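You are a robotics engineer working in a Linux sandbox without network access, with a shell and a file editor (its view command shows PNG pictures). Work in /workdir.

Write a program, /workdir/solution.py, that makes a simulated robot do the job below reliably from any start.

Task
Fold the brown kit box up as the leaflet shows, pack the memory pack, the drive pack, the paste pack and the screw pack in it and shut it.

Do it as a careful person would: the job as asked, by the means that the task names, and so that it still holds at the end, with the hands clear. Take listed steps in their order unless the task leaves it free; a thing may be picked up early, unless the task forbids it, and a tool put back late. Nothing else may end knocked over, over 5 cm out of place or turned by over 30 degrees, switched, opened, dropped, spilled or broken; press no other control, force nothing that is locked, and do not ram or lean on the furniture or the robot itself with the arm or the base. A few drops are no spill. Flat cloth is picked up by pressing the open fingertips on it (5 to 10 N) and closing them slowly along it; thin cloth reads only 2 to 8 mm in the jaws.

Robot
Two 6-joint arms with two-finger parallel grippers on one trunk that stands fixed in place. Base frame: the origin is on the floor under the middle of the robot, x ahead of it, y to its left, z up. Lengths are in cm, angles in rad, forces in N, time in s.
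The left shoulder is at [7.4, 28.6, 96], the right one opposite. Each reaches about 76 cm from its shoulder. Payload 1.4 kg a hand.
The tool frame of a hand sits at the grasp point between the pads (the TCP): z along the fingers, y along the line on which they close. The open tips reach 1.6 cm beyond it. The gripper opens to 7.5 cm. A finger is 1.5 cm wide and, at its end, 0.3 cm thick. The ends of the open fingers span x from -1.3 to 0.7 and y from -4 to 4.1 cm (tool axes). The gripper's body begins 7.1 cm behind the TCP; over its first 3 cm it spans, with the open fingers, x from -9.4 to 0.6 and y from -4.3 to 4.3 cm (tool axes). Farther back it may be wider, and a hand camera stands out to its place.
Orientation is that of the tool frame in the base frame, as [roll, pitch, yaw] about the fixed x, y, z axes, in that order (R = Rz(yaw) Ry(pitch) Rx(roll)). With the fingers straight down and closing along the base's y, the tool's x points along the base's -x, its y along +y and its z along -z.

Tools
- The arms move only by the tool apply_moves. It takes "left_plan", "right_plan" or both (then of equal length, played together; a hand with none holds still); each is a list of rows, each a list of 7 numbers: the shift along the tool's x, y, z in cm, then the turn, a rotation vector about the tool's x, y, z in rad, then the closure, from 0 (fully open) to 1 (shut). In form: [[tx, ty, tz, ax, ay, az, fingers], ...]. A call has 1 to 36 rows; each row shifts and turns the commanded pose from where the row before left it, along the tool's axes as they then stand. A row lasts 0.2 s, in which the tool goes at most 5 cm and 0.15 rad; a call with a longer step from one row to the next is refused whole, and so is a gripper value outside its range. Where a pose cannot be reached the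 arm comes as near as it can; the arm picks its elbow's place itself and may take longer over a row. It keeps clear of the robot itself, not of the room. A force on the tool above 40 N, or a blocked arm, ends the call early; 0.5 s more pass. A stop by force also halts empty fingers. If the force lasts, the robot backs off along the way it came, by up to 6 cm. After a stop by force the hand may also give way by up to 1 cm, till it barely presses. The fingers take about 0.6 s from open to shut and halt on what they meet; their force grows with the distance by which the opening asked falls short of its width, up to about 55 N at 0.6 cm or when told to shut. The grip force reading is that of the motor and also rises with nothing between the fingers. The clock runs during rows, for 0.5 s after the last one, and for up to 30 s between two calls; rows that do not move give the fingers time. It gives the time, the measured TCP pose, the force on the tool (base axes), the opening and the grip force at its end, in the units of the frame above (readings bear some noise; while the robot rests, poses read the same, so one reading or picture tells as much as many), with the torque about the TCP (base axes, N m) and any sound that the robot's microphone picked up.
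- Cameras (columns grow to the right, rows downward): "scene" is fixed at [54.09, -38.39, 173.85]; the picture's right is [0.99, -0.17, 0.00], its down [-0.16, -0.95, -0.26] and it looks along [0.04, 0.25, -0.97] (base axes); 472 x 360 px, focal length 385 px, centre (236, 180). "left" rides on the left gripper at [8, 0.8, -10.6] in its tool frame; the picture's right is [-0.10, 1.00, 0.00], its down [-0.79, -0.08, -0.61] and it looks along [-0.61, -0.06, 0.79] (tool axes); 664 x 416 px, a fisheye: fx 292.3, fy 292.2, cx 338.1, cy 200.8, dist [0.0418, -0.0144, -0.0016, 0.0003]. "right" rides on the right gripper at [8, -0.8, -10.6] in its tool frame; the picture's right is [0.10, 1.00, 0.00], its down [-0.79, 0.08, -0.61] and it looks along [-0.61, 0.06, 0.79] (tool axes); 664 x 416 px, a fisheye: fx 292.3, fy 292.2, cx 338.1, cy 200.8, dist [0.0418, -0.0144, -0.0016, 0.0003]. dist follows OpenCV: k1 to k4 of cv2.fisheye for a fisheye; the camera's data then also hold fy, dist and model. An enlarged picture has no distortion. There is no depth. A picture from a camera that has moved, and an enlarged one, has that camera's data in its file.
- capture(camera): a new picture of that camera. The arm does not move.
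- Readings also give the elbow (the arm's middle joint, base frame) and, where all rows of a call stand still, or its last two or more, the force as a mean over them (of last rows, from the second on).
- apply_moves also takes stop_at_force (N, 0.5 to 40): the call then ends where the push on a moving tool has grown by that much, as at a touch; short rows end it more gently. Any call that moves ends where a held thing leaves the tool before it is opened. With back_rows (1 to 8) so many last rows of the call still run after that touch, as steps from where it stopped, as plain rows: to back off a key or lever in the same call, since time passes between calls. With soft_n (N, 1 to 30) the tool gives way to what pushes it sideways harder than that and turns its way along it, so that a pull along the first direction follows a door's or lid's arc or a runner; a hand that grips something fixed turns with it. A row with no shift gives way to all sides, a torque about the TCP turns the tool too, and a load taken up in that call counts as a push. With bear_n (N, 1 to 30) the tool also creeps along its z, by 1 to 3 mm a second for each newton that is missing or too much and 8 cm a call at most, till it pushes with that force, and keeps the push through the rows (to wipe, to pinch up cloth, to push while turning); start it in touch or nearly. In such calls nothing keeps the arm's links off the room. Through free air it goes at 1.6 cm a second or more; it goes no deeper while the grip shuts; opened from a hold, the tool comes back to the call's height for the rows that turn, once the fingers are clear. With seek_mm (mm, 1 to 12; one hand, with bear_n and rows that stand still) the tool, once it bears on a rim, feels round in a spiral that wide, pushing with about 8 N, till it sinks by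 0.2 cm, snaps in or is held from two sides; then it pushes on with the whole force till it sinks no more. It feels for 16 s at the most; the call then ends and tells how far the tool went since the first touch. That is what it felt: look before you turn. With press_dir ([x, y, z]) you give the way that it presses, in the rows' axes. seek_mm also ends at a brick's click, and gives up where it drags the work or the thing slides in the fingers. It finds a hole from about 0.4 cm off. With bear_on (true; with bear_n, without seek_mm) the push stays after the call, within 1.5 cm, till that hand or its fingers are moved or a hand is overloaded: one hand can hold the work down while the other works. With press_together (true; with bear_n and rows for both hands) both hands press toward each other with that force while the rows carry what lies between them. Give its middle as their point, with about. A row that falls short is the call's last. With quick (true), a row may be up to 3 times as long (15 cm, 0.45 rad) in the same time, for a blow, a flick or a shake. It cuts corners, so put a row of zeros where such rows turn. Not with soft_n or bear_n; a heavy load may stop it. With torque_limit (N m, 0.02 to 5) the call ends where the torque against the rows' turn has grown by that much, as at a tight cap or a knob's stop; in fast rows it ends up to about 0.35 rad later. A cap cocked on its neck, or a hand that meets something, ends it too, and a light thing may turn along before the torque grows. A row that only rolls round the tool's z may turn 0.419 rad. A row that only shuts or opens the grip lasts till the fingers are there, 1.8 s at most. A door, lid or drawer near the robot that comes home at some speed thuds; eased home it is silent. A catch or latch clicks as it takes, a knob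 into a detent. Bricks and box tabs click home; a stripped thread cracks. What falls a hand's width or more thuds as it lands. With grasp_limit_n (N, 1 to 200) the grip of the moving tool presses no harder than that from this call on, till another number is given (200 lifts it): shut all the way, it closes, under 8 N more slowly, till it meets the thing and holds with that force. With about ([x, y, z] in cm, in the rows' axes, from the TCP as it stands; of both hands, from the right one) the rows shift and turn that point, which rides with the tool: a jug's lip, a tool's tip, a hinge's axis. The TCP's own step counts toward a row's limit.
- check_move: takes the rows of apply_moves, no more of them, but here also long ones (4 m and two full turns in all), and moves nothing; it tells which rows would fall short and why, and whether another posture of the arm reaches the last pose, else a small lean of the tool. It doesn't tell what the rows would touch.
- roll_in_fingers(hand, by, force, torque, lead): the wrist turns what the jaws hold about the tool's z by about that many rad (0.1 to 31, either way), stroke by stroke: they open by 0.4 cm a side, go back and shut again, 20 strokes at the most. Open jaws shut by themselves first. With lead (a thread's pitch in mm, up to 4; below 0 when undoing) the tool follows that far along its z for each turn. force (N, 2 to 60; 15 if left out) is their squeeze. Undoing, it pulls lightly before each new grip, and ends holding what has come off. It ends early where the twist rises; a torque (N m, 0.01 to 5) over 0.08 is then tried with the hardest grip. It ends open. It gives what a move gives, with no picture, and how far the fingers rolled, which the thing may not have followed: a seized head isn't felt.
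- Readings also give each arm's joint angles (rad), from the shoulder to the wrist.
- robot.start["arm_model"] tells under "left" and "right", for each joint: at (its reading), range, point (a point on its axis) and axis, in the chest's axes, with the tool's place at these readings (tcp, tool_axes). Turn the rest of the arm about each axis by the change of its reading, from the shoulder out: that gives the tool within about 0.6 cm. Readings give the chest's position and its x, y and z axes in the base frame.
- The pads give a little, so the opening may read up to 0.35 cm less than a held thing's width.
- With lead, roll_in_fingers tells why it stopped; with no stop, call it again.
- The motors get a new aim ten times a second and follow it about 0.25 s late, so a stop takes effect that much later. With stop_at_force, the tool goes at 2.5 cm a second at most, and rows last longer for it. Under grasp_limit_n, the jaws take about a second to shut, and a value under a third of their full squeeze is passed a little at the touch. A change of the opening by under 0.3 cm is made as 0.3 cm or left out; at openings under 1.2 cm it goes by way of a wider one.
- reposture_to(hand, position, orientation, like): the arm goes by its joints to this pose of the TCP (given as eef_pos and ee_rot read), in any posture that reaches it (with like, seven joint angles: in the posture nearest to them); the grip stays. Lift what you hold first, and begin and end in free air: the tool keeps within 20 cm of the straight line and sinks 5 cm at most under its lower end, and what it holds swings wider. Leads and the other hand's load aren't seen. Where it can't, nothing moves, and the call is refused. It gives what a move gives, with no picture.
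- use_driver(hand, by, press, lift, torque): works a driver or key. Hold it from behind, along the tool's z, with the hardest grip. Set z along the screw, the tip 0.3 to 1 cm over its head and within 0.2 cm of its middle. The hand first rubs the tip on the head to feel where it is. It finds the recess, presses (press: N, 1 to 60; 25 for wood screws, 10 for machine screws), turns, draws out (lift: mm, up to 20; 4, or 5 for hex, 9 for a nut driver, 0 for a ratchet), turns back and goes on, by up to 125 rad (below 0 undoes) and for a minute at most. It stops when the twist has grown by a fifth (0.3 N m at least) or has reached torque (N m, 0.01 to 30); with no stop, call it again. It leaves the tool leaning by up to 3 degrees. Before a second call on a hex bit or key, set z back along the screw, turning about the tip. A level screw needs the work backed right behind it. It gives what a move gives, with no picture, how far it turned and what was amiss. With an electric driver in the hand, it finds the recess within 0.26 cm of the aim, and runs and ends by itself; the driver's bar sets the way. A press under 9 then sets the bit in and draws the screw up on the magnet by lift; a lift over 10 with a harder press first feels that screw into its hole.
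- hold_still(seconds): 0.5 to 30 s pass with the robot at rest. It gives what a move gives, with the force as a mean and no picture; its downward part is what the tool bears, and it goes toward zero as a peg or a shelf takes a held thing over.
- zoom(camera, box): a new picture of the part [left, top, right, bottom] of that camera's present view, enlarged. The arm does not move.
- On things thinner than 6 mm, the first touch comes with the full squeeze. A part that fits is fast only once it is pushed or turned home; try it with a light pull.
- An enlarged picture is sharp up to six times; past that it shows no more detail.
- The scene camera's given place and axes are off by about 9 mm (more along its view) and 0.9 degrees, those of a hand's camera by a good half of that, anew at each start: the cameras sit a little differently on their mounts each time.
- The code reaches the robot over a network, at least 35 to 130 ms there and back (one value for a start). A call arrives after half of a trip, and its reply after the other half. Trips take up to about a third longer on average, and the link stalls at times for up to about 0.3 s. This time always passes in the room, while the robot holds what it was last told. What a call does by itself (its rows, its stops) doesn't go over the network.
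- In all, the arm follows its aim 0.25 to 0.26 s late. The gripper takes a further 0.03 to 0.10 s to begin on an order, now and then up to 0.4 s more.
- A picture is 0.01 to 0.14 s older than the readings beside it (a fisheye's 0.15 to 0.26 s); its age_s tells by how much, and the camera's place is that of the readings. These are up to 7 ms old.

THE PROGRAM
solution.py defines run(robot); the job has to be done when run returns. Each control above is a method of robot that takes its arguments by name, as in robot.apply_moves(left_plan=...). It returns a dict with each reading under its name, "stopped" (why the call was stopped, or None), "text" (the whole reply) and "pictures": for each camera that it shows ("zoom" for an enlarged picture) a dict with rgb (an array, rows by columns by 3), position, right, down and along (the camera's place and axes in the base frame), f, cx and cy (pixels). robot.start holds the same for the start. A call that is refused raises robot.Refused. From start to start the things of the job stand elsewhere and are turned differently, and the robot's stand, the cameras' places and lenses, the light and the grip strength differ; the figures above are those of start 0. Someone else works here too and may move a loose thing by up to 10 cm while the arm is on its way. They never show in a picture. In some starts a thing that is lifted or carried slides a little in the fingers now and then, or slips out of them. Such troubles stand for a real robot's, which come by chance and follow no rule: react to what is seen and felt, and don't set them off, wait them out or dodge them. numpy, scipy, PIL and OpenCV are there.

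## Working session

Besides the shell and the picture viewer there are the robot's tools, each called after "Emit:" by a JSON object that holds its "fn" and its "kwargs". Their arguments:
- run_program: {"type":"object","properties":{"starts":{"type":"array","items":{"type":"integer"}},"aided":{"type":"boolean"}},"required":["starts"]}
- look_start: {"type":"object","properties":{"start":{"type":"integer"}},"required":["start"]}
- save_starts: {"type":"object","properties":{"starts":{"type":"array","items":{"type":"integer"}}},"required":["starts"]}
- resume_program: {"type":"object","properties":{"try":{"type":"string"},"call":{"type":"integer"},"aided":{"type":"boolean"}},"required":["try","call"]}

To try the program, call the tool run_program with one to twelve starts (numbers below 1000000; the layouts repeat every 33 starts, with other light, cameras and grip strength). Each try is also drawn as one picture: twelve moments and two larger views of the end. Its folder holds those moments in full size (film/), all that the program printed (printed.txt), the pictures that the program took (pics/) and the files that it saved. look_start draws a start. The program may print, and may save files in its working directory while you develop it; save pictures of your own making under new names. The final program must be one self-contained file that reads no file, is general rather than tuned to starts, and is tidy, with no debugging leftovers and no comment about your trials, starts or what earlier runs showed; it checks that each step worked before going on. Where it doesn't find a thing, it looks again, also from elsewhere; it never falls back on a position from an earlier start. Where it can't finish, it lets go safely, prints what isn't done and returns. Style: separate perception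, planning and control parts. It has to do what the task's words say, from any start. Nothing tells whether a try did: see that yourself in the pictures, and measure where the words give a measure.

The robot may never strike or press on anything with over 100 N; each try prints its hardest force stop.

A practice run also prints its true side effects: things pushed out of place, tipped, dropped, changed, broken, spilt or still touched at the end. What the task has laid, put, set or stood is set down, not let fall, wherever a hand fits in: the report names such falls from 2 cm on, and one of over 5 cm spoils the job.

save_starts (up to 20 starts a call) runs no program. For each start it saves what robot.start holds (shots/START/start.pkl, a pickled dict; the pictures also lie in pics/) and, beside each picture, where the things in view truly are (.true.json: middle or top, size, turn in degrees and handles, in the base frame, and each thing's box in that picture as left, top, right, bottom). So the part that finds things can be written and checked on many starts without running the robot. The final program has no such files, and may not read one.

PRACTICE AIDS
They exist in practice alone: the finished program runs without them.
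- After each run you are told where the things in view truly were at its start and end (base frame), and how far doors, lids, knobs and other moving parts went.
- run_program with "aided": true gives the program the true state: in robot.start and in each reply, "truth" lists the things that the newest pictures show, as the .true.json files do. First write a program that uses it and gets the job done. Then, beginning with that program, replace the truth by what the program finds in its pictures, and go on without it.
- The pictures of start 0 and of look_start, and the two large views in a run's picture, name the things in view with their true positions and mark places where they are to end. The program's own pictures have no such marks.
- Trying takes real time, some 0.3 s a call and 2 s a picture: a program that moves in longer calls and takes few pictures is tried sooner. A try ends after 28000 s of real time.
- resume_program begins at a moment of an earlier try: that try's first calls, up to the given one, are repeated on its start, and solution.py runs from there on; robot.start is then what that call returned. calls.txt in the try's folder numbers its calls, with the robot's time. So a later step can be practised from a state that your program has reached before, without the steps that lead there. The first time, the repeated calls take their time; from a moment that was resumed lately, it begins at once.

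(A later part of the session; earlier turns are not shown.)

Emit:
{"fn": "resume_program", "kwargs": {"try": "046_start9", "call": 220, "aided": true}}

```text
start 9: the program ran to its end; ended at 554 s after 23 calls; force stops 0; side effects: none; picture: runs/048_start9/film.png
truly, at the start (base frame, cm): brown kit box middle [45.8, 12.2, 74.1], turned -29.0 degrees; memory pack middle [63.8, -6.5, 75.2], turned -46.0 degrees; brown kit box inside top [45.9, 12.3, 74.3], turned -29.0 degrees; drive pack middle [68.8, -1.6, 75.2], turned -46.0 degrees; paste pack middle [58.7, -11.3, 75.3], turned -46.0 degrees; screw pack middle [53.8, -15.9, 75.3], turned -46.0 degrees; brown kit box left front ear middle [31.5, 10.2, 74.1], turned to -0.0 degrees (shut 90.0, open 0.0); brown kit box left side middle [35.8, 17.8, 74.1], turned to 0.0 degrees (shut 90.0, open 0.0); brown kit box front wall middle [41.7, 4.7, 74.1], turned to -0.0 degrees (shut 90.0, open 0.0); brown kit box wall top middle [40.3, 2.3, 74.1], turned to -0.0 degrees (shut 90.0, open 0.0); brown kit box inner wall middle [39.0, -0.1, 74.1], turned to -0.0 degrees (shut 90.0, open 0.0); brown kit box left back ear middle [39.9, 25.2, 74.1], turned to 0.0 degrees (shut 90.0, open 0.0); brown kit box back wall middle [50.0, 19.7, 74.1], turned to -0.0 degrees (shut 90.0, open 0.0); brown kit box right front ear middle [51.7, -1.1, 74.1], turned to -0.0 degrees (shut 90.0, open 0.0); brown kit box left lid wing middle [45.0, 32.0, 74.1], turned to 0.0 degrees (shut 90.0, open 0.0); brown kit box right side middle [55.9, 6.5, 74.1], turned to 0.0 degrees (shut 90.0, open 0.0)
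truly, at the end (base frame, cm): brown kit box middle [40.1, 7.2, 74.2], turned -28.0 degrees; memory pack middle [63.8, -6.5, 75.2], turned -46.0 degrees; brown kit box inside top [40.2, 7.3, 74.3], turned -28.0 degrees; drive pack middle [68.8, -1.6, 75.2], turned -46.0 degrees; paste pack middle [58.7, -11.3, 75.3], turned -46.0 degrees; screw pack middle [53.8, -15.9, 75.3], turned -46.0 degrees; brown kit box left lid wing middle [38.8, 26.8, 75.7], turned to 0.1 degrees (shut 90.0, open 0.0); brown kit box lid flap middle [51.3, 28.1, 77.7], turned to 1.1 degrees (shut 90.0, open 0.0); brown kit box left back ear middle [37.0, 15.4, 76.7], turned to 91.7 degrees (shut 90.0, open 0.0); brown kit box lid middle [47.9, 21.7, 75.6], turned to 15.3 degrees (shut 90.0, open 0.0); brown kit box left side middle [31.9, 11.6, 76.6], turned to 85.8 degrees (shut 90.0, open 0.0); brown kit box back wall middle [44.2, 14.8, 74.1], turned to -0.0 degrees (shut 90.0, open 0.0); brown kit box left front ear middle [31.6, 4.8, 76.8], turned to 83.9 degrees (shut 90.0, open 0.0); brown kit box right back ear middle [48.7, 9.2, 76.7], turned to 90.8 degrees (shut 90.0, open 0.0); brown kit box right lid wing middle [57.2, 17.0, 75.7], turned to 0.0 degrees (shut 90.0, open 0.0); brown kit box inner wall middle [37.0, 1.3, 79.1], turned to 63.0 degrees (shut 90.0, open 0.0)
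truly, parts that move: brown kit box left front ear turns from 90 (shut) to 0 (open) degrees: -0 at the start, -0 to 97.2 on the way, 83.9 at the end; brown kit box left side turns from 90 (shut) to 0 (open) degrees: 0 at the start, 0 to 90 on the way, 85.8 at the end; brown kit box front wall turns from 90 (shut) to 0 (open) degrees: -0 at the start, -0 to 90.8 on the way, 51.1 at the end; brown kit box wall top turns from 90 (shut) to 0 (open) degrees: -0 at the start, -0 to 98.4 on the way, 52.3 at the end; brown kit box inner wall turns from 90 (shut) to 0 (open) degrees: -0 at the start, -0 to 110.1 on the way, 63 at the end; brown kit box left back ear turns from 90 (shut) to 0 (open) degrees: 0 at the start, 0 to 91.7 on the way, 91.7 at the end; brown kit box back wall turns from 90 (shut) to 0 (open) degrees: -0 at the start, -0 to 0.2 on the way, -0 at the end; brown kit box right front ear turns from 90 (shut) to 0 (open) degrees: -0 at the start, -0 to 97.3 on the way, 86.4 at the end
tuck right cost 1.2 z [-0.    0.26 -0.97] ('hold', array([0. , 3.5]), np.float64(-8.0))
   over    miss [ 0.07 -0.61 -0.37] felt [-0.3  0.6 -3.5] w4.3 [40.1,7.3,-28] front=91 top=79 inner=12 sideL=88 sideR=88
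   . 4.10 74.10 miss [ 0.06 -0.81 -0.4 ] felt [-0.3  0.9 -5.2] w4.3 [40.1,7.3,-28] front=90 top=97 inner=13 sideL=90 sideR=90
   . 2.90 74.10 miss [ 0.05 -0.3   0.02] felt [-0.3  0.4 -5.7] w4.0 [40.1,7.2,-28] front=91 top=98 inner=23 sideL=90 sideR=90
   . 1.70 74.10 miss [ 0.03 -0.24  0.06] felt [-0.2  0.4 -6. ] w3.3 [40.1,7.2,-28] front=90 top=98 inner=43 sideL=90 sideR=90
   . 0.28 74.20 miss [ 0.07 -0.34 -0.26] felt [-0.1 -0.  -6.7] w2.7 [40.1,7.3,-28] front=90 top=96 inner=62 sideL=90 sideR=90
   . 0.28 74.10 miss [ 0.09 -0.21 -0.28] felt [-0.2 -0.3 -6. ] w1.8 [40.1,7.2,-28] front=89 top=78 inner=91 sideL=90 sideR=89
   . 0.28 74.10 miss [ 0.13 -0.26 -0.31] felt [-0.2 -0.1 -5.8] w0.8 [40.1,7.2,-28] front=90 top=70 inner=110 sideL=90 sideR=89
   . 0.28 74.10 miss [ 0.13 -0.26 -0.31] felt [-0.2 -0.1 -5.8] w0.8 [40.1,7.2,-28] front=90 top=70 inner=110 sideL=90 sideR=89
   . 0.28 74.10 miss [ 0.13 -0.26 -0.31] felt [-0.2 -0.1 -5.8] w0.8 [40.1,7.2,-28] front=90 top=70 inner=110 sideL=90 sideR=89
   . 0.28 74.10 miss [ 0.13 -0.26 -0.31] felt [-0.2 -0.1 -5.8] w0.8 [40.1,7.2,-28] front=90 top=70 inner=110 sideL=90 sideR=89
 -> True [40.1,7.2,-28] front=51 top=52 inner=63 sideL=86 sideR=87
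# tuck call 240
```

```bash
cd /workdir; ls; ls src x dev; wc -l src/*.py x/*.py; cat m.sh
```

```text
b.sh
dev
m.sh
maps.py
maps2.py
mk.sh
pics
runs
sheet.py
shots
solution.py
src
start0
tmp
x
dev:
act_dev.py
arms_dev.py
box0.py
cal.py
ctl0.py
ctl1.py
dbg_dev.py
e1.py
e2.py
e3.py
e4.py
e5.py
e6.py
e7.py
e8.py
errfit.py
errfit_lib.py
fake.py
fit0.py
fold_dev.py
fr.py
fr2.py
hand_dev.py
hull.py
hull2.py
kin.py
mkcal.py
old_skills.py
old_strokes.py
ops_dev.py
plan_dev.py
sq_dev.py
sweep_dev.py
util.py

src:
10_geometry.py
20_models.py
40_planning.py
45_strokes.py
47_moving.py
50_control.py
55_skills.py

x:
feas.py
grid.py
spy.py
t1.py
why.py
  115 src/10_geometry.py
  241 src/20_models.py
  184 src/40_planning.py
  382 src/45_strokes.py
  102 src/47_moving.py
  181 src/50_control.py
   88 src/55_skills.py
   25 x/feas.py
    8 x/grid.py
   82 x/spy.py
    7 x/t1.py
   15 x/why.py
 1430 total
#!/bin/bash
# build solution.py (and tmp/sol.py for offline import) from src/* plus extra dev files
cd /workdir; cat src/*.py "$@" > solution.py; cp solution.py tmp/sol.py; python3 -c "import sys;sys.path.insert(0,'tmp');import sol"
```

```bash
cd /workdir; cat src/10_geometry.py src/20_models.py
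```

```text
"""Folds the brown kit box, packs the four packs in it and shuts it.

Parts: geometry, models (arm, hand, box), perception, planning, control, the job.
Lengths are in cm, forces in N; the card's fold angles are in degrees, other angles in rad unless said.
"""
import itertools
import re
from collections import namedtuple

import cv2
import numpy as np
from scipy import ndimage
from scipy.spatial import cKDTree
from scipy.spatial.transform import Rotation

# ======================================================================== geometry

rad = np.radians
UP = np.array([0, 0, 1.0])


def norm(v):
    return np.linalg.norm(v, axis=-1)


def unit(v):
    v = np.asarray(v, float)
    return v / np.maximum(norm(v), 1e-9)[..., None]


def wrap(a):
    return (a + np.pi) % (2 * np.pi) - np.pi


def turn(vec):
    return Rotation.from_rotvec(np.array(vec, float)).as_matrix()


def turn_vec(R):
    return Rotation.from_matrix(np.array(R)).as_rotvec()


def about(axis, angle):
    i, j = (axis + 1) % 3, (axis + 2) % 3
    R = np.zeros(np.shape(angle) + (3, 3))
    R[..., axis, axis] = 1
    R[..., i, i] = R[..., j, j] = np.cos(angle)
    R[..., j, i] = np.sin(angle)
    R[..., i, j] = -R[..., j, i]
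    return R


def rx(angle):
    return about(0, angle)


def ry(angle):
    return about(1, angle)


def rz(angle):
    return about(2, angle)


def pose(p=(0, 0, 0), R=np.eye(3)):
    T = np.zeros(np.broadcast_shapes(np.shape(p)[:-1], np.shape(R)[:-2]) + (4, 4))
    T[..., :3, :3], T[..., :3, 3], T[..., 3, 3] = R, p, 1
    return T


def rotate(R, v):
    """Turns one vector by each rotation."""
    return (R[..., :3, :3] @ np.asarray(v, float)[..., None])[..., 0]


def spot(T, v):
    """Places one point by each pose."""
    return rotate(T, v) + T[..., :3, 3]


def apply(T, points):
    """Places a whole set of points by each pose."""
    return np.asarray(points, float) @ np.swapaxes(T[..., :3, :3], -1, -2) + T[..., None, :3, 3]


def inv(T):
    R = np.swapaxes(T[..., :3, :3], -1, -2)
    return pose(-rotate(R, T[..., :3, 3]), R)


def blend(A, B, s):
    return pose(A[:3, 3] + s * (B[:3, 3] - A[:3, 3]), A[:3, :3] @ turn(s * turn_vec(A[:3, :3].T @ B[:3, :3])))


def gap(A, B):
    """Distance and angle between poses."""
    cos = ((A[..., :3, :3] * B[..., :3, :3]).sum((-1, -2)) - 1) / 2
    return norm(A[..., :3, 3] - B[..., :3, 3]), np.arccos(np.clip(cos, -1, 1))


def heading(T):
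    return np.arctan2(T[..., 1, 0], T[..., 0, 0])


def inside(polygon, points):
    a, b = polygon, np.roll(polygon, -1, 0)
    x, y = points[..., 0, None], points[..., 1, None]
    rise = np.where(a[:, 1] == b[:, 1], 1, b[:, 1] - a[:, 1])
    crossed = ((a[:, 1] > y) != (b[:, 1] > y)) & (x < (b[:, 0] - a[:, 0]) * (y - a[:, 1]) / rise + a[:, 0])
    return crossed.sum(-1) % 2 == 1


def block_distance(outside):
    """Distance to a block from how far a point lies outside it along each axis; below zero inside."""
    return norm(np.maximum(outside, 0)) + np.minimum(outside.max(-1), 0)


# ======================================================================== models: the arm

SIDES = ("left", "right")
OTHER = {"left": "right", "right": "left"}
MIRROR = {"left": -1, "right": 1}
UPPER, FORE, FORE_BEND = 26.4, np.hypot(24.5, 6.0), np.arctan2(6.0, 24.5)
WRIST, HAND, HAND_SIDE, SHOULDER_OUT = 7.4, 16.63, 4.4, 2.0
TOOL_AXES = np.array([[0, 0, 1.0], [0, 1, 0], [-1, 0, 0]])
Q_LOW = np.array([-2.583, -1.536, 0.035, -1.536, 0.035, -2.059])
Q_HIGH = np.array([3.019, 2.059, 3.054, 1.536, 3.107, 2.059])
STIFFNESS = np.array([80, 80, 80, 10, 10, 10.0])
FRICTION = np.array([0.0048, 0.015, 0.008, 0.007, 0.007, 0.0078])
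SAG = np.array([0, 0.001, 0.0015, 0.0045, 0.002, 0])
PLAY = np.array([0.003, 0.001, 0, 0, 0.001, 0])
CARRIED = np.triu(np.ones((6, 6)))[:, 1:] * [1.4, 1.0, 0.47, 0.4, 0.7]
BODY_FRONT = 17.0


def arm_base(side):
    return np.array([6.0, -30.0 * MIRROR[side], 96.0])


def arm_chain(side, q):
    """Joint points, joint axes and tool pose at the joint angles q."""
    m = MIRROR[side]
    R1 = rz(m * q[..., 0])
    R3 = R1 @ ry(q[..., 1] + q[..., 2] - np.pi / 2)
    R4 = R3 @ ry(q[..., 3])
    R6 = R4 @ rz(-m * (q[..., 4] - np.pi / 2)) @ rx(m * q[..., 5])
    shoulder = arm_base(side) + R1[..., 0] * SHOULDER_OUT
    elbow = shoulder + (R1 @ ry(q[..., 1]))[..., 2] * UPPER
    pitch = elbow + R3 @ [24.5, 0, 6.0]
    wrist = pitch + R4[..., 0] * WRIST
    tool = pose(wrist + R6 @ [HAND, 0, -HAND_SIDE], R6 @ TOOL_AXES)
    points = np.stack([0 * shoulder + arm_base(side), shoulder, elbow, pitch, wrist, wrist], -2)
    axes = np.stack([m * R1[..., 2], R1[..., 1], R1[..., 1], R1[..., 1], -m * R4[..., 2], m * R6[..., 0]], -2)
    return points, axes, tool


def forward(side, q):
    return arm_chain(side, q)[2]


def inverse(side, T):
    """Joint angles for tool poses, and how much farther the arm could stretch."""
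    m = MIRROR[side]
    X, Y, Z = T[..., :3, 0], T[..., :3, 1], T[..., :3, 2]
    w = T[..., :3, 3] - HAND * Z - HAND_SIDE * X - arm_base(side)
    yaw = np.arctan2(w[..., 1], w[..., 0])
    c, s = np.cos(yaw), np.sin(yaw)
    pitch = wrap(np.arctan2(-Z[..., 2], c * Z[..., 0] + s * Z[..., 1]) - 1.2) + 1.2
    x, y, z = (c * v[..., 1] - s * v[..., 0] for v in (X, Y, Z))
    r = np.hypot(w[..., 0], w[..., 1]) - SHOULDER_OUT - WRIST * np.cos(pitch)
    h = w[..., 2] + WRIST * np.sin(pitch)
    d = np.hypot(r, h)
    bend = np.arccos(np.clip((d * d - UPPER ** 2 - FORE ** 2) / (2 * UPPER * FORE), -1, 1))
    q2 = np.arctan2(r, h) - np.arctan2(FORE * np.sin(bend), UPPER + FORE * np.cos(bend))
    q3 = bend + FORE_BEND
    q5 = np.pi / 2 - m * np.arcsin(np.clip(z, -1, 1))
    return np.stack([m * yaw, q2, q3, pitch + np.pi / 2 - q2 - q3, q5, m * np.arctan2(x, y)], -1), UPPER + FORE - d


def weight_torques(side, q):
    points, axes, T = arm_chain(side, q)
    wrist, along = points[..., 4:5, :], T[..., None, :3, 2]
    centres = np.concatenate([(points[..., 1:4, :] + points[..., 2:5, :]) / 2, wrist + 2 * along, wrist + 8 * along], -2)
    lever = CARRIED @ centres - CARRIED.sum(1)[:, None] * points
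    return 0.0981 * (axes[..., 1] * lever[..., 0] - axes[..., 0] * lever[..., 1])


def levers(side, q, at):
    """Joint torque, in N m, for each newton exerted at a point of the tool."""
    points, axes, T = arm_chain(side, q)
    return np.cross(axes, spot(T, at)[..., None, :] - points) / 100


def lead(side, q, way):
    """How far the soft joints must be told to go beyond q to exert the way's force."""
    return (levers(side, q, way.at) * way.force[..., None, :]).sum(-1) / STIFFNESS


class ArmModel:
    """An arm with its errors: six joint zeros, the base's shift, and the camera's shift and turn on its mount."""

    def __init__(self, side):
        self.side = side
        self.errors = np.zeros(15)

    def solve(self, T):
        q, stretch = inverse(self.side, pose(-self.errors[6:9]) @ T)
        return q - self.errors[:6] - SAG * weight_torques(self.side, q), stretch

    def joints_for(self, T):
        return self.solve(T)[0]

    def pose_at(self, q, errors=None):
        errors = self.errors if errors is None else errors
        return pose(errors[6:9]) @ forward(self.side, q + errors[:6] + SAG * weight_torques(self.side, q))


# ======================================================================== models: the hand

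OPEN, TIP = 7.5, 1.6
HAND_BLOCKS = np.array([[[-9.4, -4.4, -8.3], [0.6, 4.4, -5.9]],
                        [[-7.3, -2.9, -19.5], [-1.5, 2.9, -8.3]],
                        [[-9.7, -2.0, -10.5], [-7.0, 2.0, -8.3]],
                        [[-1.5, -0.8, -13.2], [7.5, 0.8, -11.8]],
                        [[7.3, -2.0, -13.0], [9.7, 2.0, -10.4]]])
BLADE_Z = [-5.9, -5.2, -3.7, -1.7, 0.3, TIP]
BLADE_BACK = [-9.2, -9.2, -5.7, -3.5, -1.6, -0.4]
BLADE_THICK = [2.3, 2.3, 1.6, 1.0, 0.6, 0.25]
# Rows of x, y, z and the finger (-1, 0 or 1) that the point rides on; for the balls also a radius.
HAND_CORNERS = np.array(
    [[b[i, 0], b[j, 1], b[k, 2], 0] for b in HAND_BLOCKS for i in (0, 1) for j in (0, 1) for k in (0, 1)]
    + [[x, f * thick, z, f] for z, back, thick in zip(BLADE_Z[:-1], BLADE_BACK, BLADE_THICK)
       for x in (back, 0.55) for f in (-1, 1)])
HAND_BALLS = np.array(
    [[x, f * y, z, f, r] for f in (-1, 1) for x, y, z, r in (
        (-0.1, 0.2, 1.0, 0.7), (-0.9, 0.4, -0.6, 1.4), (-1.8, 0.6, -2.8, 2.3),
        (-1.1, 1.1, -5.2, 2.0), (-4.5, 1.1, -4.8, 2.1), (-7.8, 1.1, -5.6, 1.9))]
    + [[x, y, -7.1, 0, 2.2] for x in (-7.9, -4.4, -0.9) for y in (-2.9, 0, 2.9)]
    + [[-4.4, 0, z, 0, 3.3] for z in (-10.5, -13.5)] + [[x, 0, -12.5, 0, 1.5] for x in (0.5, 3, 5.5)]
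    + [[-8.3, 0, -9.4, 0, 2.4], [8.5, 0, -11.7, 0, 2.6]])
LINK_SHARES = np.array([np.eye(6)[a] * (1 - s) + np.eye(6)[a - 1] * s
                        for a, count in ((4, 3), (3, 7), (2, 4)) for s in np.arange(count) / count])
BALL_RADII = np.r_[HAND_BALLS[:, 4], [4.4] * 3, [4.8] * 7, [5.2] * 4]
# The robot's own guard keeps the arms farther apart than their true sizes ask.
GUARD_RADII = BALL_RADII + np.r_[[0.4] * 12, 2.6, 0.5, 2.6, 1, 0, 1, [0.4] * 10, [2] * 14]
KEY_BALLS = [2, 8, 12, 14, 18, 20, 21, 24, 27, 28, 30, 32, 34]


def on_hand(rows, width):
    """Tool-frame places of the hand's points at this opening."""
    return rows[:, :3] + np.asarray(width, float)[..., None, None] * rows[:, 3:4] * [0, 0.5, 0]


def hand_clearance(tool, width, points, blades=True):
    """Rough distance from each point to the hand at each pose; below zero inside it."""
    p = apply(inv(tool), points)
    best = np.min([block_distance(np.maximum(low - p, p - high)) for low, high in HAND_BLOCKS], 0)
    if blades:
        x, y, z = p[..., 0], np.abs(p[..., 1]) - np.asarray(width)[..., None] / 2, p[..., 2]
        outside = np.stack([np.maximum(x - 0.5, 0.72 * (np.interp(z, BLADE_Z, BLADE_BACK) - x)),
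                            np.maximum(-y, y - np.interp(z, BLADE_Z, BLADE_THICK)),
                            np.maximum(z - TIP, BLADE_Z[0] - z)], -1)
        best = np.minimum(best, block_distance(outside))
    return best


# ======================================================================== models: the box

TABLE, CARD = 74.0, 0.28
Panel = namedtuple("Panel", "parent hinge out outline")
Panel.__doc__ = "A panel of the flat blank: a point of its crease, the way out from the crease, and its outline."


def make_panels():
    """The blank in the box frame: u to the right, v toward the lid, the origin under the floor's middle."""
    def both(half):
        return np.array(half + [(-u, v) for u, v in half[::-1]])

    panels = {
        "floor": Panel(None, None, None, both([(9.15, -6.16), (9.15, 6.16)])),
        "front": Panel("floor", (0, -6.16), (0, -1), both([(9.3, -11.1), (9.3, -6.7), (9.15, -6.16)])),
        "top": Panel("front", (0, -10.96), (0, -1), both([(8.87, -11.64), (8.87, -10.96)])),
        "inner": Panel("top", (0, -11.64), (0, -1), both(
            [(3.2, -16.31), (3.45, -16.6), (6.6, -16.6), (6.85, -16.31), (8.57, -16.31), (8.85, -11.64)])),
        "back": Panel("floor", (0, 6.16), (0, 1), both([(9.15, 6.16), (9.15, 10.95)])),
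        "lid": Panel("back", (0, 10.95), (0, 1), both([(8.76, 10.95), (8.76, 22.24)])),
        "flap": Panel("lid", (0, 22.24), (0, 1), both([(8.18, 22.24), (7.0, 26.14)]))}
    for s, end in ((-1, "L"), (1, "R")):
        def this(outline):
            return np.array(outline)[::s] * [s, 1]

        panels["side" + end] = Panel("floor", (s * 9.15, 0), (s, 0), this(
            [(9.15, -5.85), (13.93, -5.85), (13.93, 5.85), (9.15, 5.85)]))
        panels["ear" + end] = Panel("side" + end, (s * 11.6, -5.82), (0, -1), this(
            [(9.42, -11.88), (12.7, -11.88), (13.72, -9.85), (13.72, -5.82), (9.42, -5.82)]))
        panels["heel" + end] = Panel("side" + end, (s * 11.6, 5.82), (0, 1), this(
            [(9.42, 5.82), (13.7, 5.82), (13.7, 9.32), (12.7, 11.28), (9.42, 11.28)]))
        panels["wing" + end] = Panel("lid", (s * 8.76, 17.9), (s, 0), this(
            [(8.76, 11.5), (9.4, 11.65), (10.15, 12.13), (11.0, 13.0), (11.85, 14.3), (12.65, 15.9),
             (12.65, 19.95), (8.76, 21.54)]))
    return panels


PANELS = make_panels()
NAMES = list(PANELS)
HINGES = NAMES[1:]


def crease(name):
    """The crease's frame on the flat blank: x out along the panel, y along the crease, z up."""
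    panel = PANELS[name]
    return pose([*panel.hinge, 0], rz(np.arctan2(panel.out[1], panel.out[0])))


CREASES = {name: (crease(name), inv(crease(name))) for name in HINGES}


def frames(angles):
    """For each panel, the pose that takes its points of the flat blank (z = 0 mid-card) to the box frame.

    With "tipped" among the angles, the lid lies flat on the table in place of the floor.
    """
    F = {"floor": pose([0, 0, CARD / 2])}
    for name in HINGES:
        to, back = CREASES[name]
        F[name] = F[PANELS[name].parent] @ to @ pose(R=ry(-rad(angles.get(name, 0)))) @ back
    level = F["floor"] @ inv(F["lid"]) if "tipped" in angles else np.eye(4)
    return {name: level @ T for name, T in F.items()}


def family(name):
    return [name] + [member for child in HINGES if PANELS[child].parent == name for member in family(child)]


def panel_points(name):
    outline = PANELS[name].outline
    rim = [np.linspace(a, b, int(np.ceil(norm(b - a) / 0.7)), endpoint=False)
           for a, b in zip(outline, np.roll(outline, -1, 0))]
    low, high = outline.min(0), outline.max(0)
    grid = np.mgrid[low[0] + 0.7:high[0]:1.4, low[1] + 0.6:high[1]:1.4].reshape(2, -1).T
    flat = np.vstack(rim + [grid[inside(outline, grid)]])
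    return np.c_[flat, np.zeros(len(flat))]


PANEL_POINTS = {name: panel_points(name) for name in NAMES}


def card_points(angles, names=NAMES):
    F = frames(angles)
    return np.vstack([apply(F[name], PANEL_POINTS[name]) for name in names])


def standing(angles, skip=()):
    """Points of the card that stand above the table, in the box frame."""
    points = card_points(angles, [name for name in NAMES if name not in skip])
    return points[points[:, 2] > 0.55]
```

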